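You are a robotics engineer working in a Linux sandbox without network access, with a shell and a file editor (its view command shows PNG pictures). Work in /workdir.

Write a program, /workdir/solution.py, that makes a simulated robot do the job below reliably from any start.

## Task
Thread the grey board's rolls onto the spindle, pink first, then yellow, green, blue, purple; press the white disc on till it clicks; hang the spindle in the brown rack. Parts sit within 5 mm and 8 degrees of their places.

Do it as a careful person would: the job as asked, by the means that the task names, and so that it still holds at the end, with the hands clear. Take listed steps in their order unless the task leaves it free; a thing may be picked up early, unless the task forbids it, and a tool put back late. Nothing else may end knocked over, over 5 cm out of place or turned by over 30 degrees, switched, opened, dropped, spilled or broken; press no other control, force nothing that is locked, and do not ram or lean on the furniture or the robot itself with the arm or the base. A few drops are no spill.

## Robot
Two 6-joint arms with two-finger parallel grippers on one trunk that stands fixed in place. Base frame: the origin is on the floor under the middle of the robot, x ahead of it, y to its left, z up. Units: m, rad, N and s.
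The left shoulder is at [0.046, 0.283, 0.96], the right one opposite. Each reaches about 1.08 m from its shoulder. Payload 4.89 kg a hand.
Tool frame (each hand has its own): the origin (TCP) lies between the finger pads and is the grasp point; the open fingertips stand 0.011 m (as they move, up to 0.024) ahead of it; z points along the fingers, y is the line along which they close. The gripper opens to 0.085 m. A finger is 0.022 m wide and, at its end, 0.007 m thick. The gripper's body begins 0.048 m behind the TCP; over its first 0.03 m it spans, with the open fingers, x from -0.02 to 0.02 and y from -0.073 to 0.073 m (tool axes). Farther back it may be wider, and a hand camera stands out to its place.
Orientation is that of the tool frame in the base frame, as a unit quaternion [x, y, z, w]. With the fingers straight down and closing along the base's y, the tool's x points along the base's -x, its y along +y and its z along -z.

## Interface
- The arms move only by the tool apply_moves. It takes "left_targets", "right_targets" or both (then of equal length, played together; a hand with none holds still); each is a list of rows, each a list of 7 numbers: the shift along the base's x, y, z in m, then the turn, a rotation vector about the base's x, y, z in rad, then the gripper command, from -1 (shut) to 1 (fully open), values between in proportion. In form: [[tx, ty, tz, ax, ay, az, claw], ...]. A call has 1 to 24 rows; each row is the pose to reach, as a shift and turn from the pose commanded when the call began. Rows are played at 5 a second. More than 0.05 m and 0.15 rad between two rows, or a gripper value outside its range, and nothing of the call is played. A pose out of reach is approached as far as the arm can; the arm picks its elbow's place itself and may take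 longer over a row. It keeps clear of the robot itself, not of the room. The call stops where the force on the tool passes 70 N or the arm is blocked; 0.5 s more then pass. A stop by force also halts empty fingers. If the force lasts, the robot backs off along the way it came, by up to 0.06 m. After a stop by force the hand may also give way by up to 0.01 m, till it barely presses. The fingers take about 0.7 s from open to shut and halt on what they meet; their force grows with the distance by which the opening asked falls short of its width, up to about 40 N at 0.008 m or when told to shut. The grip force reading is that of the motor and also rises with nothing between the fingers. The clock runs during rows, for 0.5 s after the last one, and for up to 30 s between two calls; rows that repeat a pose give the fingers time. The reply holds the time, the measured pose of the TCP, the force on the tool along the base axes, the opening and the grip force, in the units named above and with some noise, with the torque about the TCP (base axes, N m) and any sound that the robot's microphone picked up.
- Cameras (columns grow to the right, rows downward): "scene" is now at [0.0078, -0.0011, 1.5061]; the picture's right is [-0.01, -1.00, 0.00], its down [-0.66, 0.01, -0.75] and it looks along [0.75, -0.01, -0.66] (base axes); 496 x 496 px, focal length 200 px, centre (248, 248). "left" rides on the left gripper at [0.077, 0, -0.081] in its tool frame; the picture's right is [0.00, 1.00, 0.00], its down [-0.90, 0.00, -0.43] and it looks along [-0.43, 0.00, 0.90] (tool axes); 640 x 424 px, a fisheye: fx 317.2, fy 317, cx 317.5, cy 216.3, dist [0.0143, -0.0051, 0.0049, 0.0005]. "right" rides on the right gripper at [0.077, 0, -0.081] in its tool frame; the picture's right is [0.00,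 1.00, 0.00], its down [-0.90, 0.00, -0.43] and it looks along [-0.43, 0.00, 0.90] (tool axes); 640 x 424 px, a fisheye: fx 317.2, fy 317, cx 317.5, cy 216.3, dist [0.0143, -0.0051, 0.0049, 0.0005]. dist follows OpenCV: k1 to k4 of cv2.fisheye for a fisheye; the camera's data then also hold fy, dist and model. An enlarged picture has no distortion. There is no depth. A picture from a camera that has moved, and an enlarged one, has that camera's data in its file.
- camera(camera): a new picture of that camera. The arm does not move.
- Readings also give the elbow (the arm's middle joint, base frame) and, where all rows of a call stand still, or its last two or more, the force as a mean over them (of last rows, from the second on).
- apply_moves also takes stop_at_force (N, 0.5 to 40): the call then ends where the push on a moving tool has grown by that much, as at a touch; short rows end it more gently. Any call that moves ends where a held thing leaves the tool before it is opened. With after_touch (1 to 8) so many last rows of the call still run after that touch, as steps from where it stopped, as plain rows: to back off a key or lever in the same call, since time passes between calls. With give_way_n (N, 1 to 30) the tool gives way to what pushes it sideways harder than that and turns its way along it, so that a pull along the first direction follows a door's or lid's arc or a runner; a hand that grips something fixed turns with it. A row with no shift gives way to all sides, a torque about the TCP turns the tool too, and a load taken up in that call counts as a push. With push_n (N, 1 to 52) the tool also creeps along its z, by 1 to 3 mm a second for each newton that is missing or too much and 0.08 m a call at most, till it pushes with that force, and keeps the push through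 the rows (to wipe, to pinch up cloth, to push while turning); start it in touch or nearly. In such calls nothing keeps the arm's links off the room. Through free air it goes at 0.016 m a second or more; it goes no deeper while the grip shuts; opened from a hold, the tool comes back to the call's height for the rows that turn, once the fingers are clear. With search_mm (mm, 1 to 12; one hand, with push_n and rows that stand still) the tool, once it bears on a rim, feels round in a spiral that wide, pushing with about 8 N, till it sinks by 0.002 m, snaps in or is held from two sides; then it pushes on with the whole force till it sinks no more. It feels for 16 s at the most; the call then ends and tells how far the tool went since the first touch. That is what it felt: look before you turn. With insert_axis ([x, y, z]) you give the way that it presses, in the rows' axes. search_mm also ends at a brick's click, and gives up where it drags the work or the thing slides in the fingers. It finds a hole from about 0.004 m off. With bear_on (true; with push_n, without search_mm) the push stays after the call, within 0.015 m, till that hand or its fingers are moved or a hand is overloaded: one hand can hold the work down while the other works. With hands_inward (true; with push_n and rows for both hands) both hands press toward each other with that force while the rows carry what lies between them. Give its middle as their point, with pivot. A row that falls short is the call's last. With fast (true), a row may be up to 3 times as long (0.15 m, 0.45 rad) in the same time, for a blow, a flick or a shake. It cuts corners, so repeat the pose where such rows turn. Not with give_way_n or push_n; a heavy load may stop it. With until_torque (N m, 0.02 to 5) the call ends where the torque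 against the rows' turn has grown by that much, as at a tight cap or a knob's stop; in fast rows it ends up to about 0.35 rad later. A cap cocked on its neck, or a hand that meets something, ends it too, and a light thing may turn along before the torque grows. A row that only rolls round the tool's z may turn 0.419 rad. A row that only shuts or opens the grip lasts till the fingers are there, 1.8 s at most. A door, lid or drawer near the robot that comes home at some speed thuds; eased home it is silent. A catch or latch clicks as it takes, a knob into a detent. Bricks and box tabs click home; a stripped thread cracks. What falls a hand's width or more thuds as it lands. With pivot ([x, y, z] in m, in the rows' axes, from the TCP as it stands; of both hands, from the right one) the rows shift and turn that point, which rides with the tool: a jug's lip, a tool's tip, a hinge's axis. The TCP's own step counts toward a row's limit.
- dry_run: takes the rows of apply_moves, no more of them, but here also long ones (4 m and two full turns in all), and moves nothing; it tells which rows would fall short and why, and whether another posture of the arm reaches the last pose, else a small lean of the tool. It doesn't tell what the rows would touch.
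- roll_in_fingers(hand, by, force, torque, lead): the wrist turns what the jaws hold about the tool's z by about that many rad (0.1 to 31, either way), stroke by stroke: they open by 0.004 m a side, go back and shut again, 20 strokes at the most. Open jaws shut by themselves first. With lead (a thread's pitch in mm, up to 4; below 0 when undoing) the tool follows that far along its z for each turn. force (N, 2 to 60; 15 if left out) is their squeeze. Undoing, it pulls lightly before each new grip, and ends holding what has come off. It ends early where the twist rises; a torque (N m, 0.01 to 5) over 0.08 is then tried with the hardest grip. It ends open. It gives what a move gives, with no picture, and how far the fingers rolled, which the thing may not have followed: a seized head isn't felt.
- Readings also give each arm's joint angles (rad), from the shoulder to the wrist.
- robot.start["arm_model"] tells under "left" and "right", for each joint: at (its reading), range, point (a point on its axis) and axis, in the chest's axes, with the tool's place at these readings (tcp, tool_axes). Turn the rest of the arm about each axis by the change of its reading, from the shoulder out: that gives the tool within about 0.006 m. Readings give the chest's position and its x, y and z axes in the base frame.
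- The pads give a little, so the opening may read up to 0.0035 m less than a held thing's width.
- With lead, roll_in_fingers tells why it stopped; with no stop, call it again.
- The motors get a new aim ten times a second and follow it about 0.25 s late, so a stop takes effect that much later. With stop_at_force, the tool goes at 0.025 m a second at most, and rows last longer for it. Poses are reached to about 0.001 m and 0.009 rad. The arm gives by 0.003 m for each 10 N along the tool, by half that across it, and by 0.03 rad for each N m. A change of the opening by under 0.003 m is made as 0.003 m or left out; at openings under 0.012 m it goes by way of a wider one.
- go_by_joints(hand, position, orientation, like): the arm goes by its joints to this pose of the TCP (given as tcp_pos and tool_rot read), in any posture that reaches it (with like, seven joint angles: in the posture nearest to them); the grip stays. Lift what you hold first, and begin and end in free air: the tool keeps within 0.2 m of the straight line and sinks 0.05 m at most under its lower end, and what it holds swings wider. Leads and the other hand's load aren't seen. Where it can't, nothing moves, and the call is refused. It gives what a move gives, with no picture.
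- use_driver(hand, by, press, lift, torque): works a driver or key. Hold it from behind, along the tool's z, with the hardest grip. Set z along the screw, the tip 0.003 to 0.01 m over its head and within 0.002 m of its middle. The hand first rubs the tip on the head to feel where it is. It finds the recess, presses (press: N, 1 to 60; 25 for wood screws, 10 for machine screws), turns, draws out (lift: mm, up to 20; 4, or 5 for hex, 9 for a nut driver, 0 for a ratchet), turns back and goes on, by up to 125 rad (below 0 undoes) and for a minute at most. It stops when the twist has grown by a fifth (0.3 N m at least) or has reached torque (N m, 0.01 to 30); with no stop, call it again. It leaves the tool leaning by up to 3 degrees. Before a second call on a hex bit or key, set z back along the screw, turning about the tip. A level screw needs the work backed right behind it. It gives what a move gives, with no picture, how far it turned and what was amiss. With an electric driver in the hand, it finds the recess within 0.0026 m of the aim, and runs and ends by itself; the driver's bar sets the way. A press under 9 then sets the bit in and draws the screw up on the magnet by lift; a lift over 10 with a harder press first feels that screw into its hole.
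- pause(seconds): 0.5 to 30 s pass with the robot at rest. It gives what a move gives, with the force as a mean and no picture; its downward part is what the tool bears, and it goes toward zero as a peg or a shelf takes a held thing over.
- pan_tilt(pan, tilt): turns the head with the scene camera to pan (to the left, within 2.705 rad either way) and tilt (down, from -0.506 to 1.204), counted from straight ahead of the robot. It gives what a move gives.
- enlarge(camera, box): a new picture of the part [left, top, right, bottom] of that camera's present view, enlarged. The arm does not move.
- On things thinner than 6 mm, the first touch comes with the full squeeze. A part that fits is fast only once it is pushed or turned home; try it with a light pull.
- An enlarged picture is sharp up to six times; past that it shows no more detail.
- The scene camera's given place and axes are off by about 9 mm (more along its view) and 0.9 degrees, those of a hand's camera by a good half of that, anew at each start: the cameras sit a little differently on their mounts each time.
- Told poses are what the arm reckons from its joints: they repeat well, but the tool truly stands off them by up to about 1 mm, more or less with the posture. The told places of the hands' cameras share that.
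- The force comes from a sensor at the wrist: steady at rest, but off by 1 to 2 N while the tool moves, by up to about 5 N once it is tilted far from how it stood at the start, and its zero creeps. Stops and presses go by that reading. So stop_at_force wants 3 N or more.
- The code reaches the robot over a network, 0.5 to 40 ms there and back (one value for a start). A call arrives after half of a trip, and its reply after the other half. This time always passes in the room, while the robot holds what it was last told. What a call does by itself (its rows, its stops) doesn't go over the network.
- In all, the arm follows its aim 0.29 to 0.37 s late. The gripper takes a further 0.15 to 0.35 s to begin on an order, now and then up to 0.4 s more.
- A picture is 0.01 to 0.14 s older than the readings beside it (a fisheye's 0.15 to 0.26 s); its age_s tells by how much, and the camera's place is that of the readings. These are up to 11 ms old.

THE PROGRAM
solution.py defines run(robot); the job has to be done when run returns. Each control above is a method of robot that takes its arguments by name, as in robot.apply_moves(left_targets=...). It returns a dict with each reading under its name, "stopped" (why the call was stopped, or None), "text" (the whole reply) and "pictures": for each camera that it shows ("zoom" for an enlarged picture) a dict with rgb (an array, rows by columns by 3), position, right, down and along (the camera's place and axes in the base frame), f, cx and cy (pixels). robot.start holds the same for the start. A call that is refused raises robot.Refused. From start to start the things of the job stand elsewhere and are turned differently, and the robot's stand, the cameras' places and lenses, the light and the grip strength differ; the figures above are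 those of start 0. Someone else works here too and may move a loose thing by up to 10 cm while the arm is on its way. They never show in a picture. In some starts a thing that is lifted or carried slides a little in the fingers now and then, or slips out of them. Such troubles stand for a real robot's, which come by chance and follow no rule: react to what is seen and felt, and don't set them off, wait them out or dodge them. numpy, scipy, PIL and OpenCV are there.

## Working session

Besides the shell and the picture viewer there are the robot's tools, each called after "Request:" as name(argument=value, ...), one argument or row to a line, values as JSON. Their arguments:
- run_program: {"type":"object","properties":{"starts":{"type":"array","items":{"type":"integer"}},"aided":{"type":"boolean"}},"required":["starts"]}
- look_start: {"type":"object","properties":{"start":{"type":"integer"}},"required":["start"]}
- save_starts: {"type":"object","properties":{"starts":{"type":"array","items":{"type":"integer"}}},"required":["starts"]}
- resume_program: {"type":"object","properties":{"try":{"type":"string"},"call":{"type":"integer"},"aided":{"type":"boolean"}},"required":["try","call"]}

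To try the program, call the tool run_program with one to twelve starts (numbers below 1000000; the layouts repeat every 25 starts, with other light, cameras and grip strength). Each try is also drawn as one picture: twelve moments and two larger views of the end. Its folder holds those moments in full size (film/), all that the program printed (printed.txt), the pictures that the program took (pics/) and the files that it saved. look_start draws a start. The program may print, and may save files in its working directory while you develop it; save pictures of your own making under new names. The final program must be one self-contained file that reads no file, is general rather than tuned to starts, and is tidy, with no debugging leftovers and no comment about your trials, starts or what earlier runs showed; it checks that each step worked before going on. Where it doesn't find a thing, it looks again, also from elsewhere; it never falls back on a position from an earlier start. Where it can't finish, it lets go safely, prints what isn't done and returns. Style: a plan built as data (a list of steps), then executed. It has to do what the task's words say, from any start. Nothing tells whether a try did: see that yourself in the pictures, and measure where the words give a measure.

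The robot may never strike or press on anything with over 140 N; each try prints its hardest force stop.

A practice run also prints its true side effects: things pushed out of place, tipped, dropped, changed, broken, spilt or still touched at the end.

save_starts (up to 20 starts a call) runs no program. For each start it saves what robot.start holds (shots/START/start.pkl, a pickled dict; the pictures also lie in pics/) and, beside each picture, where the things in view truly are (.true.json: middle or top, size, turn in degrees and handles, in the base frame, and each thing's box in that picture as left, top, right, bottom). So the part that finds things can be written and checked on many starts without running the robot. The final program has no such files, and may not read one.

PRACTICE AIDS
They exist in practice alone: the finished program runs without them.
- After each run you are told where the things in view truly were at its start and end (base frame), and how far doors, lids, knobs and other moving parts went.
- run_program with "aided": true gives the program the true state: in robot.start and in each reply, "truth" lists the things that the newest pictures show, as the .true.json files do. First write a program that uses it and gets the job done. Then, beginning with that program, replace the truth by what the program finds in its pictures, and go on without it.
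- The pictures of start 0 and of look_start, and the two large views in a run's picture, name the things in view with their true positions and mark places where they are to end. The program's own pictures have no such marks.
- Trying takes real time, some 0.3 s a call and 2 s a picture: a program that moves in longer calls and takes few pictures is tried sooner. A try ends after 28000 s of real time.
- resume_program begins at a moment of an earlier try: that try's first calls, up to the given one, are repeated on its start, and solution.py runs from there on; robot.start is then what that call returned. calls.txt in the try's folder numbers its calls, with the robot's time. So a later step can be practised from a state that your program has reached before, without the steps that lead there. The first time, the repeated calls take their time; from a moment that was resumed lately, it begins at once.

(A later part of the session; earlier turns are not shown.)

```bash
cd /workdir; cat src/00_head* src/10_geometry* src/20_shapes*
```

```text
"""Threads five tape rolls onto a spindle, presses its end disc on and hangs it in the rack."""

import contextlib
import functools
import itertools
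from dataclasses import dataclass

import cv2
import numpy as np
from scipy import ndimage
from scipy.spatial import ConvexHull
from scipy.spatial.transform import Rotation


# ---------------------------------------------------------------- frames

UP = np.array([0.0, 0.0, 1.0])
MM = 0.001


def unit(v):
    v = np.asarray(v, float)
    return v / (np.linalg.norm(v, axis=-1, keepdims=True) + 1e-12)


def turn(rotvec):
    return Rotation.from_rotvec(np.asarray(rotvec, float)).as_matrix()


def turn_between(a, b):
    """The smallest rotation that takes direction a to direction b."""
    return turn(unit(np.cross(a, b)) * angle_between(a, b))


def angle_between(a, b):
    return float(np.arctan2(np.linalg.norm(np.cross(a, b)), np.dot(a, b)))


def rotvec_of(matrix):
    return Rotation.from_matrix(matrix).as_rotvec()


def frame(place=(0, 0, 0), axes=None):
    pose = np.eye(4)
    pose[:3, 3] = place
    if axes is not None:
        pose[:3, :3] = axes
    return pose


def frame_along(place, axis):
    """A frame at place whose z is axis."""
    axis = unit(axis)
    side = unit(np.cross([0, 1, 0] if abs(axis[1]) < 0.9 else [1, 0, 0], axis))
    return frame(place, np.column_stack([side, np.cross(axis, side), axis]))


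def inverse(pose):
    return frame(-pose[:3, :3].T @ pose[:3, 3], pose[:3, :3].T)


def shifted(pose, shift):
    return frame(pose[:3, 3] + shift, pose[:3, :3])


def nudged(pose, step):
    """The pose shifted by step[:3] and turned about its own origin by step[3:]."""
    return frame(pose[:3, 3] + step[:3], turn(step[3:]) @ pose[:3, :3])


def to_world(pose, points):
    return np.asarray(points) @ pose[:3, :3].T + pose[:3, 3]


def to_local(pose, points):
    return (np.asarray(points) - pose[:3, 3]) @ pose[:3, :3]


def grid_points(low, high, step):
    return np.stack(np.meshgrid(*(np.arange(a, b + step / 2, step) for a, b in zip(low, high)), indexing="ij"), -1)


# ---------------------------------------------------------------- solids

def outline_distance(u, v, corners):
    """Signed distance of the points (u, v) from a polygon, negative inside."""
    nearest = np.full(np.shape(u), np.inf)
    inside = np.zeros(np.shape(u), bool)
    for (au, av), (bu, bv) in zip(corners, np.roll(corners, -1, 0)):
        du, dv, eu, ev = u - au, v - av, bu - au, bv - av
        t = np.clip((du * eu + dv * ev) / (eu * eu + ev * ev), 0, 1)
        nearest = np.minimum(nearest, (du - t * eu) ** 2 + (dv - t * ev) ** 2)
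        if ev:
            inside ^= ((av > v) != (bv > v)) & (du < dv * eu / ev)
    return np.where(inside, -1, 1) * np.sqrt(nearest)


def line_samples(a, b, step):
    a, b = np.asarray(a, float), np.asarray(b, float)
    count = max(1, round(np.linalg.norm(b - a) / step))
    points = a + (b - a) * ((np.arange(count) + 0.5) / count)[:, None]
    return points, np.tile(unit(b - a), (count, 1))


class Lathe:
    """A solid turned about z, from its (radius, z) outline in mm. A loose one has play on its thing."""

    def __init__(self, outline, tint=None, loose=False):
        self.outline, self.tint, self.loose = np.array(outline, float) * MM, tint, loose
        self.section = self.outline.copy()
        self.section[self.section[:, 0] == 0, 0] = -0.1
        (_, low), (radius, high) = self.outline.min(axis=0), self.outline.max(axis=0)
        self.bounds = np.array([(-radius, -radius, low), (radius, radius, high)])

    def distance(self, p):
        return outline_distance(np.hypot(p[..., 0], p[..., 1]), p[..., 2], self.section)

    def edges(self, eye, step):
        """Points and tangents of the rims, and of the silhouette as seen from eye."""
        bearing, away = np.arctan2(eye[1], eye[0]), np.hypot(eye[0], eye[1])
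        for (r, z), (next_r, next_z) in zip(self.outline, np.roll(self.outline, -1, 0)):
            if r == 0:
                continue
            a = np.linspace(0, 2 * np.pi, max(16, round(6.28 * r / step)), endpoint=False)
            yield (np.column_stack([r * np.cos(a), r * np.sin(a), np.full_like(a, z)]),
                   np.column_stack([-np.sin(a), np.cos(a), np.zeros_like(a)]))
            if r == next_r and next_z > z and away > 1.2 * r:
                for a in bearing + np.arccos(r / away) * np.array([-1, 1]):
                    x, y = r * np.cos(a), r * np.sin(a)
                    yield line_samples((x, y, z), (x, y, next_z), step)


class Prism:
    """A solid drawn along x between two ends, from its (y, z) outline in mm."""

    def __init__(self, outline, ends, tint=None):
        self.outline, self.tint, self.loose = np.array(outline, float) * MM, tint, False
        self.ends = np.array(sorted(ends), float) * MM
        self.bounds = np.column_stack([self.ends, [self.outline.min(axis=0), self.outline.max(axis=0)]])

    def distance(self, p):
        across = outline_distance(p[..., 1], p[..., 2], self.outline)
        along = np.maximum(self.ends[0] - p[..., 0], p[..., 0] - self.ends[1])
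        outside = np.hypot(np.maximum(across, 0), np.maximum(along, 0))
        return outside + np.minimum(np.maximum(across, along), 0)

    def edges(self, eye, step):
        for a, b in zip(self.outline, np.roll(self.outline, -1, 0)):
            yield line_samples((self.ends[0], *a), (self.ends[1], *a), step)
            for x in self.ends:
                yield line_samples((x, *a), (x, *b), step)


def block(x, y, z, tint=None):
    """A box from its ranges in mm."""
    return Prism([(y[0], z[0]), (y[1], z[0]), (y[1], z[1]), (y[0], z[1])], x, tint)


class Thing:
    """A rigid thing: its solids and where it is."""

    def __init__(self, name, solids, pose):
        self.name, self.solids, self.pose = name, solids, pose
        corners = np.vstack([solid.bounds for solid in solids])
        self.bounds = np.array([corners.min(axis=0), corners.max(axis=0)])
        self.is_round = all(isinstance(solid, Lathe) for solid in solids)

    @property
    def place(self):
        return self.pose[:3, 3]

    @property
    def axis(self):
        return self.pose[:3, 2]

    @property
    def middle(self):
        return to_world(self.pose, self.bounds.mean(axis=0))

    def at(self, pose):
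        return Thing(self.name, self.solids, pose)

    def flipped(self):
        """Turned end for end about its middle."""
        return self.at(self.pose @ frame(2 * self.bounds.mean(axis=0), turn((np.pi, 0, 0))))

    def turned(self, rotvec):
        """Turned about its middle."""
        return self.at(frame(self.middle, turn(rotvec)) @ frame(-self.middle) @ self.pose)

    def distance(self, points, within=np.inf):
        """Signed distance from its surface; beyond within it is only a lower bound."""
        local = to_local(self.pose, points)
        gaps = np.linalg.norm(local - np.clip(local, *self.bounds), axis=-1)
        near = gaps <= within
        if near.any():
            gaps[near] = np.min([solid.distance(local[near]) for solid in self.solids], axis=0)
        return gaps

    def edges(self, eye, step, loose=True):
        local_eye = to_local(self.pose, eye)
        found = [e for solid in self.solids if loose or not solid.loose for e in solid.edges(local_eye, step)]
        points, tangents = (np.concatenate(part) for part in zip(*found))
        return to_world(self.pose, points), tangents @ self.pose[:3, :3].T


# ---------------------------------------------------------------- the things of the job (mm)

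COLOURS = ("pink", "yellow", "green", "blue", "purple")
RINGS = (*COLOURS, "disc")

TINTS = {  # hue and its spread in degrees, then the ranges of saturation and of value beside the mat's 0.4
    "pink": (354, 13, (0.24, 0.6), (0.25, 9)),
    "yellow": (44, 7, (0.62, 9), (0.25, 9)),
    "green": (112, 24, (0.28, 9), (0.12, 9)),
    "blue": (216, 14, (0.28, 9), (0.15, 9)),
    "purple": (284, 22, (0.24, 9), (0.15, 9)),
    "beech": (33, 6, (0.36, 0.66), (0.24, 9)),
    "walnut": (25, 7, (0.28, 0.75), (0.06, 0.48)),
}

ROLL_WIDTH, ROLL_RADIUS, BARREL_RADIUS, FLANGE_RADIUS, DISC_RADIUS = 15 * MM, 21.5 * MM, 13.5 * MM, 19.5 * MM, 20 * MM
PIN_LENGTH, FLANGE_TOP, DISC_SEAT, SPINDLE_LENGTH = 11.8 * MM, 16 * MM, 94 * MM, 115 * MM
DISC_WIDTH, SOCKET_HEIGHT, HANG_HEIGHT, BOARD_THICKNESS = 9 * MM, 14 * MM, 46 * MM, 8.7 * MM


def roll_shape(colour, lift=0):
    face = (14.9, 16.55, 21.5)
    return Lathe([(r, lift) for r in face] + [(r, lift + 15) for r in reversed(face)], colour, loose=lift > 0)


def disc_shape(lift=0):
    return Lathe([(5.25, lift), (20, lift), (20, lift + 7.9), (19.1, lift + 9), (5.25, lift + 9)])


HALF_UPRIGHT = [(30, 12.3), (26, 41), (17.8, 65), (9, 65), (5.7, 58.6), (5.7, 41)]
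UPRIGHT = HALF_UPRIGHT + [(-y, z) for y, z in reversed(HALF_UPRIGHT)]
SHAPES = {
    **{colour: [roll_shape(colour)] for colour in COLOURS},
    "disc": [disc_shape()],
    "socket": [Lathe([(5.5, 0), (26, 0), (26, 13), (25, 14), (5.5, 14)])],
    "spindle": [Lathe([(0, 0), (4, 0), (5, 1), (5, 11.8), (19.5, 11.8), (19.5, 16), (13.5, 16), (13.5, 92),
                       (11.4, 94), (5, 94), (5, 113.8), (3.9, 115), (0, 115)], "beech")],
    "rack": [block((-62.5, 62.5), (-36, 36), (0, 12.3), "walnut"),
             Prism(UPRIGHT, (47, 56.5), "walnut"), Prism(UPRIGHT, (-47, -56.5), "walnut")],
    "board": [block((-117.5, 117.5), (-290, 290), (-8.7, -1.3)), block((-113.5, 113.5), (-286, 286), (-1.3, 0))],
    "ground": [block((-2000, 2000), (-2000, 2000), (-100, -8.7)), block((-117.5, 117.5), (-290, 290), (-50, 0))],
}
```

```bash
cd /workdir; cat src/30_vision* src/35_find*
```

```text
# ---------------------------------------------------------------- pictures

class View:
    """One picture with its camera. The hand's calibration corrects the told place and axes."""

    def __init__(self, picture, tool, correction, opening, mat_colour):
        self.rgb = picture["rgb"]
        self.focal = np.array([picture["f"], picture.get("fy", picture["f"])], float)
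        self.centre = np.array([picture["cx"], picture["cy"]], float)
        self.distortion = picture.get("dist")
        self.tool = tool
        self.told = self.tool @ CAMERA_MOUNT
        self.correction = correction
        self.fingers = Thing("fingers", finger_solids(opening), self.tool)
        self.pads = Thing("pads", pad_solids(opening), self.tool @ frame(axes=turn(UP * np.pi / 2)))
        self.mat_colour = mat_colour
        self._blurred = {}
        self._open = np.ones(self.rgb.shape[:2], np.uint8)
        for solid in self.fingers.solids:
            corners = np.vstack([points for points, _ in solid.edges(None, 4 * MM)])
            self.cover(to_world(tool, corners[corners[:, 2] > -0.07]))

    @property
    def pose(self):
        return self.told @ frame(self.correction[:3], turn(self.correction[3:6]))

    @property
    def eye(self):
        return to_world(self.told, self.correction[:3])

    def _bend(self, angle):
        return 1 + sum(k * angle ** (2 * i + 2) for i, k in enumerate(self.distortion))

    def project(self, points):
        p, focal = to_local(self.pose, points), self.focal * (1 + self.correction[6])
        if self.distortion is None:
            return p[..., :2] / np.maximum(p[..., 2:], 1e-4) * focal + self.centre
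        off = np.hypot(p[..., :1], p[..., 1:2]) + 1e-12
        angle = np.arctan2(off, p[..., 2:])
        return p[..., :2] / off * angle * self._bend(angle) * focal + self.centre

    def shows(self, pixels, border=3):
        size = np.array(self.rgb.shape[1::-1])
        within = np.all((pixels > border) & (pixels < size - 1 - border), axis=-1)
        if self.distortion is not None:
            within &= np.linalg.norm(pixels - self.centre, axis=-1) < 1.05 * self.focal[0]
        return within

    def cover(self, points):
        """Marks the part of the picture that these points span as hidden."""
        cv2.fillConvexPoly(self._open, cv2.convexHull(self.project(points).astype(np.int32)), 0)

    def sees(self, pixels):
        """Which pixels lie in the picture and clear of the fingers."""
        return self.shows(pixels) & (sample(self._open, pixels) > 0)

    def unblocked(self, points, things):
        """Which points the camera sees past these things."""
        ahead = np.cumsum(np.linspace(0.7, 8, 44)) * MM
        probes = points[:, None] + unit(self.eye - points)[:, None] * ahead[:, None]
        free = np.ones(len(points), bool)
        for thing in things:
            free[free] = thing.distance(probes[free], 0).min(axis=1) > -0.15 * MM
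        return free

    def tones(self, blur):
        """Brightness and two colour differences, on a scale that exposure hardly changes."""
        blur = round(2 ** (round(2 * np.log2(max(blur, 0.7))) / 2), 2)
        if blur not in self._blurred:
            smooth = cv2.GaussianBlur(self.rgb.astype(np.float32), (0, 0), blur)
            self._blurred[blur] = cv2.transform(np.log(smooth + 25), TONE_MIX)
        return self._blurred[blur], blur

    def balance(self, board):
        """Takes the board's grey mat as the measure of light and colour."""
        pixels = self.project(to_world(board.pose, grid_points((-0.1, -0.27, 0), (0.1, 0.27, 0), 6 * MM)))
        pixels = pixels[self.sees(pixels)]
        if len(pixels) > 150:
            self.mat_colour = np.median(sample(self.rgb, pixels), axis=0)

    def likeness(self, tint):
        """For each pixel, from 0 to 1, how well it has that tint."""
        if tint == "hole":
            pits = cv2.morphologyEx(self.tones(1)[0][..., 0], cv2.MORPH_BLACKHAT, np.ones((21, 21), np.uint8))
            return np.clip(pits / 0.25 - 0.2, 0, 1)
        balanced = cv2.GaussianBlur(self.rgb, (0, 0), 0.7) * (0.4 / (self.mat_colour + 1))
        hue, saturation, value = cv2.split(cv2.cvtColor(balanced.astype(np.float32), cv2.COLOR_RGB2HSV))
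        wanted, spread, *ranges = TINTS[tint]
        likeness = np.exp(-(((hue - wanted + 180) % 360 - 180) / spread) ** 4 / 2)
        for level, (low, high) in zip((saturation, value), ranges):
            likeness *= np.clip(0.5 + np.minimum(level - low, high - level) / 0.1, 0, 1)
        return likeness


TONE_MIX = np.array([[0.33, 0.34, 0.33], [0.8, -0.8, 0], [0.4, 0.4, -0.8]], np.float32)


def sample(image, pixels):
    pixels = np.asarray(pixels, np.float32)
    flat = pixels.reshape(-1, 2)
    flat = np.pad(flat, ((0, -len(flat) % 256), (0, 0))).reshape(-1, 256, 2)
    values = cv2.remap(image, flat, None, cv2.INTER_LINEAR, borderMode=cv2.BORDER_REPLICATE)
    values = values.reshape(-1, *image.shape[2:])[:pixels.size // 2]
    return values.reshape(pixels.shape[:-1] + image.shape[2:])


# ---------------------------------------------------------------- fitting shapes to edges

FAINT_EDGE = 0.06


class Outline:
    """The edges of a thing that one view shows, kept in the thing's own frame."""

    def __init__(self, thing, view, others=()):
        self.view = view
        others = [] if thing is view.pads else [*others, view.fingers]
        self.pixel = np.linalg.norm(view.eye - thing.middle) / view.focal[0]
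        points, tangents = thing.edges(view.eye, max(1.5 * MM, 4 * self.pixel), loose=False)
        pixels, among_fingers = view.project(points), np.linalg.norm(points - view.eye, axis=1) < 0.17
        keep = view.sees(pixels) | view.shows(pixels) & among_fingers
        keep &= np.abs(np.sum(unit(points - view.eye) * tangents, axis=1)) < 0.97
        keep[keep] = view.unblocked(points[keep], [thing, *others])
        self.points = to_local(thing.pose, points[keep])
        self.tangents = tangents[keep] @ thing.pose[:3, :3]

    def trace(self, pose):
        """The edge points, their pixels, the direction across the edge, and how far a shift moves it."""
        tiny = 1e-5
        points = to_world(pose, self.points)
        pixels = self.view.project(points)
        slopes = np.stack([self.view.project(points + tiny * e) - pixels for e in np.eye(3)], -1) / tiny
        across = unit(np.einsum("nij,nj->ni", slopes, self.tangents @ pose[:3, :3].T))[:, ::-1] * [1, -1]
        return points, pixels, across, np.einsum("ni,nij->nj", across, slopes)

    def votes(self, pose, shifts, blur):
        """For each shift of the thing, how much of its outline then lies on an edge."""
        points, _, across, _ = self.trace(pose)
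        image, blur = self.view.tones(blur / self.pixel)
        pixels = self.view.project(points + shifts[:, None])
        contrast = np.linalg.norm(sample(image, pixels + blur * across) - sample(image, pixels - blur * across), axis=-1)
        return np.sum(contrast / (contrast + 2 * FAINT_EDGE), axis=1)

    def match(self, pose, reach):
        """Looks across each edge, up to reach, for the picture's own edge."""
        points, pixels, across, answer = self.trace(pose)
        span = max(reach / self.pixel, 1.5)
        image, blur = self.view.tones(min(span / 3, 4))
        count = int(np.ceil(span / (0.7 * blur)))
        offsets = np.arange(-count - 3, count + 4) * 0.7 * blur
        spots = pixels[:, None] + offsets[:, None] * across[:, None]
        along = across[:, None, ::-1] * [1, -1]
        profile = sum(sample(image, spots + k * 1.5 * blur * along) for k in (-1, 0, 1)) / 3
        contrast = np.linalg.norm(profile[:, 4:] - profile[:, :-4], axis=-1)
        before, here, after = contrast[:, :-2], contrast[:, 1:-1], contrast[:, 2:]
        strength = np.where((here >= before) & (here > after), here / (here + FAINT_EDGE), 0) ** 2
        offsets = offsets[3:-3] + 0.35 * blur * (after - before) / np.maximum(
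            2 * here - before - after, 1e-6).clip(min=np.abs(after - before))
        merit = strength * np.exp(-(offsets / span) ** 2)
        best = np.arange(len(points)), merit.argmax(axis=1)
        zoom = np.sum(across * (pixels - self.view.centre), axis=1)
        return Match(points, answer, zoom, offsets[best], merit[best], span)


@dataclass
class Match:
    points: np.ndarray
    answer: np.ndarray   # pixels across the edge for each metre that the point shifts
    zoom: np.ndarray     # the same for a change of the focal length by its own size
    miss: np.ndarray     # pixels to the picture's edge
    merit: np.ndarray    # 0 where there is no edge, 1 on a strong one
    span: float          # the reach in pixels

    def pose_rows(self, origin):
        return np.hstack([self.answer, np.cross(self.points - origin, self.answer)])

    def equations(self, rows):
        weighted = rows.T * self.merit / self.span ** 2
        return weighted @ rows, weighted @ self.miss


def outlines_of(thing, views, others=()):
    outlines = (Outline(thing, view, others) for view in views)
    return [outline for outline in outlines if len(outline.points) >= 12]


def support(thing, outlines):
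    """The share of a thing's outline that lies on edges, to within what the cameras' aim is good for."""
    reaches = [max(0.0035 * np.linalg.norm(outline.view.eye - thing.middle), 0.5 * MM) for outline in outlines]
    merits = [outline.match(thing.pose, reach).merit for outline, reach in zip(outlines, reaches)]
    return float(np.concatenate(merits).mean()) if merits else 0.0


def refine(thing, outlines, slack, reaches):
    """Moves a thing onto the edges in its views; slack is how far each of its six ways may give."""
    pose, gone = thing.pose.copy(), np.zeros(6)
    prior = 1 / np.square(slack)
    for reach in reaches:
        spin = np.append(np.zeros(3), pose[:3, 2] * thing.is_round / 1e-4)
        normal, pull = np.diag(prior) + np.outer(spin, spin), -prior * gone
        for outline in outlines:
            match = outline.match(pose, reach * MM)
            more_normal, more_pull = match.equations(match.pose_rows(pose[:3, 3]))
            normal, pull = normal + more_normal, pull + more_pull
        step = np.linalg.solve(normal, pull)
        gone += step
        pose = nudged(pose, step)
    return thing.at(pose)


# ---------------------------------------------------------------- calibrating the hand cameras

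FREE = np.array([10 * MM] * 3 + [0.3] * 3)
LEVEL = np.array([10 * MM] * 3 + [1e-4, 1e-4, 0.3])
STEADY = np.array([10 * MM, 10 * MM, 0.8 * MM, 1e-4, 1e-4, 0.3])
RESTING = np.array([10 * MM, 10 * MM, 0.1 * MM, 0.003, 0.003, 0.3])
SETTLING = np.array([MM] * 3 + [0.03] * 3)
CAMERA_SLACK = np.array([4 * MM, 4 * MM, 7 * MM, 0.006, 0.006, 0.006, 0.003])


def calibrate_on_pads(views):
    """Finds the shift of one hand's camera that puts its own finger pads where they show."""
    for spread, step, blur in ((12 * MM, 1.5 * MM, 0.8 * MM), (1.5 * MM, 0.5 * MM, 0.3 * MM)):
        shifts = grid_points([-spread] * 3, [spread] * 3, step).reshape(-1, 3) * [1, 1, 1.8]
        votes = sum(Outline(view.pads, view).votes(view.pads.pose, -shifts @ view.told[:3, :3].T, blur)
                    for view in views)
        views[0].correction[:3] += shifts[votes.argmax()]


def calibrate(views, things, reaches):
    """Fits the things' poses and the cameras' corrections to all the views at once."""
    cameras = list({id(view.correction): view.correction for view in views}.values())
    poses = 6 * len(things)
    slack = np.concatenate([LEVEL if thing.axis[2] > 0.99999 else FREE for thing in things]
                           + [CAMERA_SLACK] * len(cameras))
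    outlines = [(i, outline) for i, thing in enumerate(things)
                for outline in outlines_of(thing, views, things[:i] + things[i + 1:])]
    outlines += [(None, outline) for view in views for outline in outlines_of(view.pads, [view])]
    for reach in reaches:
        normal = np.diag(1 / slack ** 2)
        pull = -normal @ np.concatenate([np.zeros(poses), *cameras])
        for i, outline in outlines:
            view = outline.view
            match = outline.match(view.pads.pose, 0.6 * MM) if i is None else outline.match(things[i].pose, reach * MM)
            rows = np.zeros((len(match.points), len(slack)))
            if i is not None:
                rows[:, 6 * i:6 * i + 6] = match.pose_rows(things[i].place)
            first = poses + 7 * [camera is view.correction for camera in cameras].index(True)
            rows[:, first:first + 6] = -match.pose_rows(view.eye) @ np.kron(np.eye(2), view.told[:3, :3])
            rows[:, first + 6] = match.zoom
            more_normal, more_pull = match.equations(rows)
            normal, pull = normal + more_normal, pull + more_pull
        step = np.linalg.solve(normal, pull)
        for thing, part in zip(things, step[:poses].reshape(-1, 6)):
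            thing.pose = nudged(thing.pose, part)
        for correction, part in zip(cameras, step[poses:].reshape(-1, 7)):
            correction += part


# ---------------------------------------------------------------- finding things

LIKELY = 0.24          # the support from edges that makes a fit worth a closer look
SURE = 0.33            # that shows a thing to be where it is expected
PLAIN = 0.42           # that leaves no doubt what it is
PERFECT = 0.56         # or how it lies
DESK_HEIGHT = 0.75     # where the search for the board starts; the fit measures it


def gathered(views, images, points):
    """The mean, over the views that see each point, of their images there."""
    total, count = np.zeros(points.shape[:-1], np.float32), np.full(points.shape[:-1], 0.3, np.float32)
    for view, image in zip(views, images):
        pixels = view.project(points)
        seen = view.sees(pixels)
        total += seen * sample(image, pixels)
        count += seen
    return total / count


def find_board(views):
    """The grey oblong, darker than the desk and bluer than the floor."""
    step, height = 4 * MM, DESK_HEIGHT + BOARD_THICKNESS
    grid = grid_points((0.35, -0.8, height), (1.35, 0.8, height), step)[:, :, 0]
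    paleness = [view.tones(1)[0] @ np.float32([1, 0, 2.5]) for view in views]
    plan = gathered(views, [np.clip(image - np.median(image), -0.5, 0.5) for image in paleness], grid)
    offsets = grid_points((-0.34, -0.34, 0), (0.34, 0.34, 0), step)[:, :, 0]
    best, board = 0.2, None
    for yaw in np.radians(np.arange(-90, 90, 3)):
        x, y, _ = (offsets @ turn(UP * yaw)).transpose(2, 0, 1)
        sides = [(way * x - 0.114, np.abs(y) < 0.27) for way in (-1, 1)]
        sides += [(way * y - 0.286, np.abs(x) < 0.1) for way in (-1, 1)]
        kernels = [np.sign(beyond) * (np.abs(beyond) < 0.03) * beside for beyond, beside in sides]
        steps = [cv2.filter2D(plan, -1, np.float32(2 * kernel / np.abs(kernel).sum())) for kernel in kernels]
        response = np.min(steps, axis=0) + np.mean(steps, axis=0)
        peak = np.unravel_index(response.argmax(), response.shape)
        if response[peak] > best:
            best, board = response[peak], Thing("board", SHAPES["board"], frame(grid[peak], turn(UP * yaw)))
    return board


def ground_height(board, points):
    """The height of the board or of the desk under the points."""
    beyond = np.any(np.abs(to_local(board.pose, points)[..., :2]) > board.bounds[1, :2], axis=-1)
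    return board.place[2] - BOARD_THICKNESS * beyond


def settled(thing, board):
    """An upright thing as it would rest there: level, or leaning over the board's edge."""
    foot = grid_points(thing.bounds[0] * [1, 1, 0], thing.bounds[1] * [1, 1, 0], MM).reshape(-1, 3)
    foot = foot[thing.at(np.eye(4)).distance(foot) < 0.1 * MM]
    middle, half = thing.middle, thing.bounds[1, 2] / 2
    level = turn_between(thing.axis, UP) @ thing.pose[:3, :3]
    pose = frame(middle, level)
    for _ in range(3):
        spots = to_world(pose, foot)
        heights = ground_height(board, spots)
        normal, height = UP, heights.max()
        if np.ptp(heights) > 0:
            hull = ConvexHull(np.column_stack([(spots - middle)[:, :2], heights]), qhull_options="QJ")
            facets = hull.equations[hull.equations[:, 2] > 0.5]
            under = facets[np.argmax(facets[:, 3] / facets[:, 2])]
            normal, height = under[:3], -under[3] / under[2]
        middle[2] = height + half / normal[2]
        pose = frame(middle - half * normal, turn_between(UP, normal) @ level)
    return thing.at(pose)


def trued(thing, board, sight=UP):
    """A thing seen to lie about as the ground would bear it, laid just so by a shift along the line of sight."""
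    axis = settled(thing, board).axis
    axis = axis * np.sign(axis @ thing.axis)
    if axis @ thing.axis > 0.992:
        thing = thing.turned(rotvec_of(turn_between(thing.axis, axis)))
    points = thing.edges(thing.middle + UP, MM)[0]
    gap = np.min(points[:, 2] - ground_height(board, points))
    if abs(gap) > 3 * MM or sight[2] < 0.4 or thing.name == "spindle" and abs(thing.axis[2]) > 0.9:
        return thing
    return thing.at(shifted(thing.pose, -gap * sight / sight[2]))


def stencils(thing):
    """For each tint of a thing: points about its middle, weighted + where it shows and - beside that.

    A colourless thing is known by the dark of its hole.
    """
    spots = np.random.default_rng(0).uniform(thing.bounds[0] - 7 * MM, thing.bounds[1] + 7 * MM, (40000, 3))
    radius, top = np.hypot(spots[:, 0], spots[:, 1]), np.abs(spots[:, 2] - thing.bounds[1, 2]) < 1.5 * MM
    masks = {}
    for tint in dict.fromkeys(solid.tint for solid in thing.solids if solid.tint):
        gap = np.min([solid.distance(spots) for solid in thing.solids if solid.tint == tint], axis=0)
        masks[tint] = gap < 0, (gap > 2 * MM) & (gap < 7 * MM) & (spots[:, 2] > 0)
    if not masks:
        masks["hole"] = top & (radius < 4 * MM), top & (radius > 8 * MM) & (radius < 17 * MM)
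    found = {}
    for tint, (inside, beside) in masks.items():
        inside, beside = spots[inside][:150], spots[beside][:200]
        weights = [1 / len(inside)] * len(inside) + [-1 / len(beside)] * len(beside)
        found[tint] = np.vstack([inside, beside]) - thing.bounds.mean(axis=0), np.array(weights)
    return found


def seeds(views, images, patterns, grid, count):
    """The places in a stack of level grids where a thing's tints look most like it, the likeliest first."""
    step, response = grid[1, 0, 0, 0] - grid[0, 0, 0, 0], 0
    for tint, (points, weights) in patterns.items():
        spun = np.vstack([points @ turn(UP * angle) for angle in np.arange(0, 6.28, 0.2)])
        bins = (np.arange(-30, 32) - 0.5) * step
        kernel = np.histogram2d(spun[:, 0], spun[:, 1], bins, weights=np.resize(weights, len(spun)))[0]
        response += np.atleast_3d(cv2.filter2D(gathered(views, images[tint], grid), -1, np.float32(kernel)))
    peaks = (response == ndimage.maximum_filter(response, round(0.05 / step))) & (response > 0.35 * response.max())
    return grid[peaks][np.argsort(-response[peaks])[:count]]


def match_tints(thing, views, images, patterns, spot, rests):
    """For each rest (its axes, the height of the middle, its play): the pose near a spot that the tints fit best."""
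    random, step, size = np.random.default_rng(0), 2.5 * MM, np.ptp(thing.bounds, axis=0).max()
    wide = 0.8 * size + 0.01
    low, high = spot - (wide, wide, wide - min(rest[1] for rest in rests)), spot + (wide, wide, size + 0.01)
    volumes = {tint: gathered(views, images[tint], grid_points(low, high, step)) for tint in patterns}
    for axes, height, play in rests:
        scatter = np.array([0.2 * size, 0.2 * size, min(play * 0.04, 0.2 * size), play, play, 3])
        places, turns = spot + [height * UP], Rotation.from_matrix([axes])
        for count in (3000,) + (400,) * 9:
            noise, parents = random.normal(size=(count, 6)) * scatter, random.integers(len(places), size=count)
            places = places[parents] + noise[:, :3]
            turns = Rotation.from_rotvec(noise[:, 3:] * UP) * turns[parents]
            turns = Rotation.from_rotvec(noise[:, 3:] * (1 - UP)) * turns
            scores = 0
            for tint, (points, weights) in patterns.items():
                spots = (points @ turns.as_matrix().transpose(0, 2, 1) + places[:, None] - low) / step
                scores += ndimage.map_coordinates(volumes[tint], spots.transpose(2, 0, 1), order=1) @ weights
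            keep = np.argsort(-scores)[:20]
            places, turns, score = places[keep], turns[keep], scores[keep[0]] / len(patterns)
            scatter = 0.78 * np.minimum(scatter, [0.07 * size] * 3 + [0.25] * 3)
        rough = thing.at(frame(places[0], turns[0].as_matrix()) @ frame(-thing.bounds.mean(axis=0)))
        if score > 0.1:
            yield from (rough.turned(yaw * UP) for yaw in ((0,) if thing.is_round else (0, 0.2, -0.2, 0.4, -0.4)))


def guesses(thing, board):
    """The poses from which to fit a thing whose tints matched, each with its slack."""
    if thing.axis[2] < 0.7:
        return [(thing, FREE), (thing.flipped(), FREE)]
    found = []
    for shift in (0, 5 * MM, -5 * MM, 12 * MM, -12 * MM):
        resting = settled(thing.at(shifted(thing.pose, shift * (1 - UP))), board)
        if all(angle_between(resting.axis, other.axis) > 0.1 or abs(resting.place[2] - other.place[2]) > 4 * MM
               for other, _ in found):
            found.append((resting, RESTING))
    return found


def fit_edges(thing, views, others, slack, spreads, settling=0):
    """The thing moved onto its edges from up to the first of the spreads away, and their support."""
    outlines = outlines_of(thing, views, others)
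    if not outlines:
        return thing, 0.0
    for spread in spreads:
        shifts = grid_points([-spread] * 3, [spread] * 3, spread / 5).reshape(-1, 3)
        shifts = shifts[np.abs(shifts[:, 2]) < 2 * slack[2]]
        votes = sum(outline.votes(thing.pose, shifts, spread / 7) for outline in outlines)
        thing = thing.at(shifted(thing.pose, shifts[votes.argmax()]))
    thing = refine(thing, outlines, slack, (3, 2.5, 2, 2, 1.5))
    outlines = outlines_of(thing, views, others)
    thing = refine(thing, outlines, np.maximum(slack, settling), (1.5, 1, 1, 0.7, 0.5, 0.5, 0.3, 0.3))
    return thing, support(thing, outlines)


def tipped(thing):
    """Other ways in which a thing at rest may lean."""
    turns = [(0.3, 0, 0), (-0.3, 0, 0), (0, 0.3, 0), (0, -0.3, 0)]
    if 0.6 < thing.axis[2] < 0.95:
        turns.insert(0, rotvec_of(turn_between(thing.axis, UP)))
    return [thing.turned(rotvec) for rotvec in turns]


def tumbled(thing):
    """The ways in which a thing may lie after a fall, where little more than its place is known."""
    if thing.name not in RINGS:
        return tipped(thing) + [thing.flipped()] * (thing.name == "spindle")
    upright = thing.at(frame(thing.middle - thing.bounds.mean(axis=0)))
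    return [upright.turned(turn(UP * bearing) @ (tilt, 0, 0))
            for tilt, count in ((0, 1), (0.4, 6), (0.8, 10), (1.2, 12), (np.pi / 2, 13))
            for bearing in np.arange(count) * 2 * np.pi / count]


def best_fit(thing, views, others, alternatives=()):
    """The thing fitted near where it was, and its support. Given alternatives, its lean is in doubt too."""
    best, held = fit_edges(thing, views, others, STEADY, [5 * MM], SETTLING if alternatives else 0)
    for start in [thing, *alternatives] if alternatives else []:
        other, more = fit_edges(start, views, others, FREE, [5 * MM if start is thing else 10 * MM])
        if more > 1.06 * held:
            best, held = other, more
        if held > PERFECT:
            break
    return best, held


def candidates(thing, views, board, others, margin, hunch):
    """Fits of a thing on the ground up to margin beyond the board, then on top of things, then at the hunch.

    Each comes with its support, and with the support that would leave no doubt of it.
    """
    patterns = stencils(thing)
    images = {tint: [view.likeness(tint) for view in views] for tint in patterns}
    reach = np.abs(board.pose[:3, :3]) @ (board.bounds[1] + (margin, margin, 0))
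    grid = grid_points(board.place - reach, board.place + reach, 2.5 * MM)[:, :, :1]
    lift = min(thing.bounds[1, 2], 14 * MM) * UP
    grid[..., 2] = ndimage.uniform_filter(ground_height(board, grid), 15)
    rests = [(np.eye(3), thing.bounds[1, 2] / 2, 0.04), (turn((np.pi / 2, 0, 0)), thing.bounds[1, 0], 0.1)]
    fixture = thing.name in ("socket", "rack")
    spreads = (20 * MM, 7 * MM) if thing.name in ("rack", "spindle") else (10 * MM,)
    spots = seeds(views, images, patterns, grid + lift, 10)
    for spot in spots[np.argsort(board.distance(spots) // 0.04, kind="stable")]:
        if all(other.distance(spot[None])[0] > 0 for other in others):
            for rough in match_tints(thing, views, images, patterns, spot - lift, rests[:1] if fixture else rests):
                fits = [fit_edges(guess, views, others, slack, spreads, SETTLING)
                        for guess, slack in guesses(rough, board)]
                yield *max(fits, key=lambda fit: fit[1]), PLAIN
    for spot in [] if fixture else seeds(views, images, patterns, grid + lift + np.outer(range(10), 0.012 * UP), 4):
        for rough in match_tints(thing, views, images, patterns, spot, [(np.eye(3), 0, 1.2)]):
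            yield *best_fit(rough, views, others, tumbled(rough)), PERFECT
    if hunch:
        yield *best_fit(hunch, views, others, tipped(hunch)), PERFECT


def search(thing, views, board, others, margin, hunch=None):
    """The likeliest fits of a thing, each with whether it is beyond doubt."""
    found = []
    for fit, held, enough in candidates(thing, views, board, others, margin, hunch):
        if held > LIKELY and is_possible(fit, board, others) and has_colour(fit, views, others):
            if held > enough:
                return [(fit, True)]
            found.append((fit, held))
    found = [fit for fit, _ in sorted(found, key=lambda pair: -pair[1])]
    return [(fit, False) for i, fit in enumerate(found)
            if all(np.linalg.norm(fit.middle - better.middle) > 0.015 for better in found[:i])][:3]


def is_possible(thing, board, others):
    """Whether a thing could be there: sunk neither into the ground nor into another thing."""
    points = thing.edges(thing.middle + UP, 2 * MM)[0]
    ground = Thing("ground", SHAPES["ground"], board.pose)
    return all(other.distance(points, 0).min() > -4.5 * MM for other in (ground, *others))


def has_colour(thing, views, others):
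    """Whether the views show a roll's own colour where it is. Other things are known by their shape alone."""
    if thing.name not in COLOURS:
        return True
    points, weights = stencils(thing)[thing.name]
    points = thing.middle + points[weights > 0] @ thing.pose[:3, :3].T
    shares = [np.zeros((1, len(COLOURS)))]
    for view in views:
        pixels = view.project(points[view.unblocked(points, others)])
        if (seen := view.sees(pixels)).any():
            shares.append(np.column_stack([sample(view.likeness(tint), pixels[seen]) for tint in COLOURS]))
    shares = np.vstack(shares).mean(axis=0)
    return shares.max() > 0.04 and COLOURS[shares.argmax()] == thing.name


def slid(spindle, view):
    """The loaded spindle where its rolls' colours show best, after a slide and a swing between the pads."""
    closing, pivot = view.tool[:3, 1], view.tool[:3, 3]
    facing = unit(np.cross(closing, spindle.axis))
    facing *= np.sign(facing @ (view.eye - spindle.place))
    across = np.linspace(-0.95, 0.95, 11)[:, None, None]
    band = ROLL_RADIUS * (across * closing + np.sqrt(1 - across ** 2) * facing) + spindle.place
    band = (band + np.linspace(0.1, 0.9, 5)[:, None] * ROLL_WIDTH * spindle.axis).reshape(-1, 3)
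    rolls = [(band + roll.bounds[0, 2] * spindle.axis, view.likeness(roll.tint)) for roll in spindle.solids if roll.loose]
    slides = grid_points((-0.016, 0, -0.046), (0.016, 0, 0.046), 2 * MM).reshape(-1, 3)
    slides = slides @ np.array([facing, closing, spindle.axis])
    best, found = -np.inf, spindle
    for angle in np.arange(-0.8, 0.81, 0.05):
        swung, scores = frame(pivot, turn(angle * closing)) @ frame(-pivot), 0
        for points, image in rolls:
            rays = to_world(swung, points + slides[:, None]) - view.eye
            pixels = view.project(view.eye + rays)
            areas = np.maximum(-rays @ swung[:3, :3] @ facing, 0) / np.linalg.norm(rays, axis=-1) ** 3
            scores += np.sum(areas * view.sees(pixels) * (sample(image, pixels) - 0.4), axis=1)
        if scores.max() > best:
            best, found = scores.max(), spindle.at(swung @ shifted(spindle.pose, slides[scores.argmax()]))
    return found


def track(thing, views, others, alternatives=(), enough=SURE):
    """The thing fitted near where it was; None if it is gone."""
    fit, held = best_fit(thing, views, others, alternatives)
    return fit if held > enough and has_colour(fit, views, others) else None


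def track_load(load, view, others):
    """A thing in the fingers, which may have swung or sunk between the pads; None if it does not show."""
    closing = view.tool[:3, 1]
    if len(load.solids) > 1:
        load = slid(load, view)
        return track(load, [view], others, [load.turned(angle * closing) for angle in (-0.12, 0.12)])
    swung = [load.turned(angle * closing) for angle in (-0.25, 0.25, -0.5, 0.5)]
    sunk = [load.at(shifted(load.pose, -depth * UP)) for depth in (0.014, 0.03)]
    return track(load, [view], others, swung + sunk)
```

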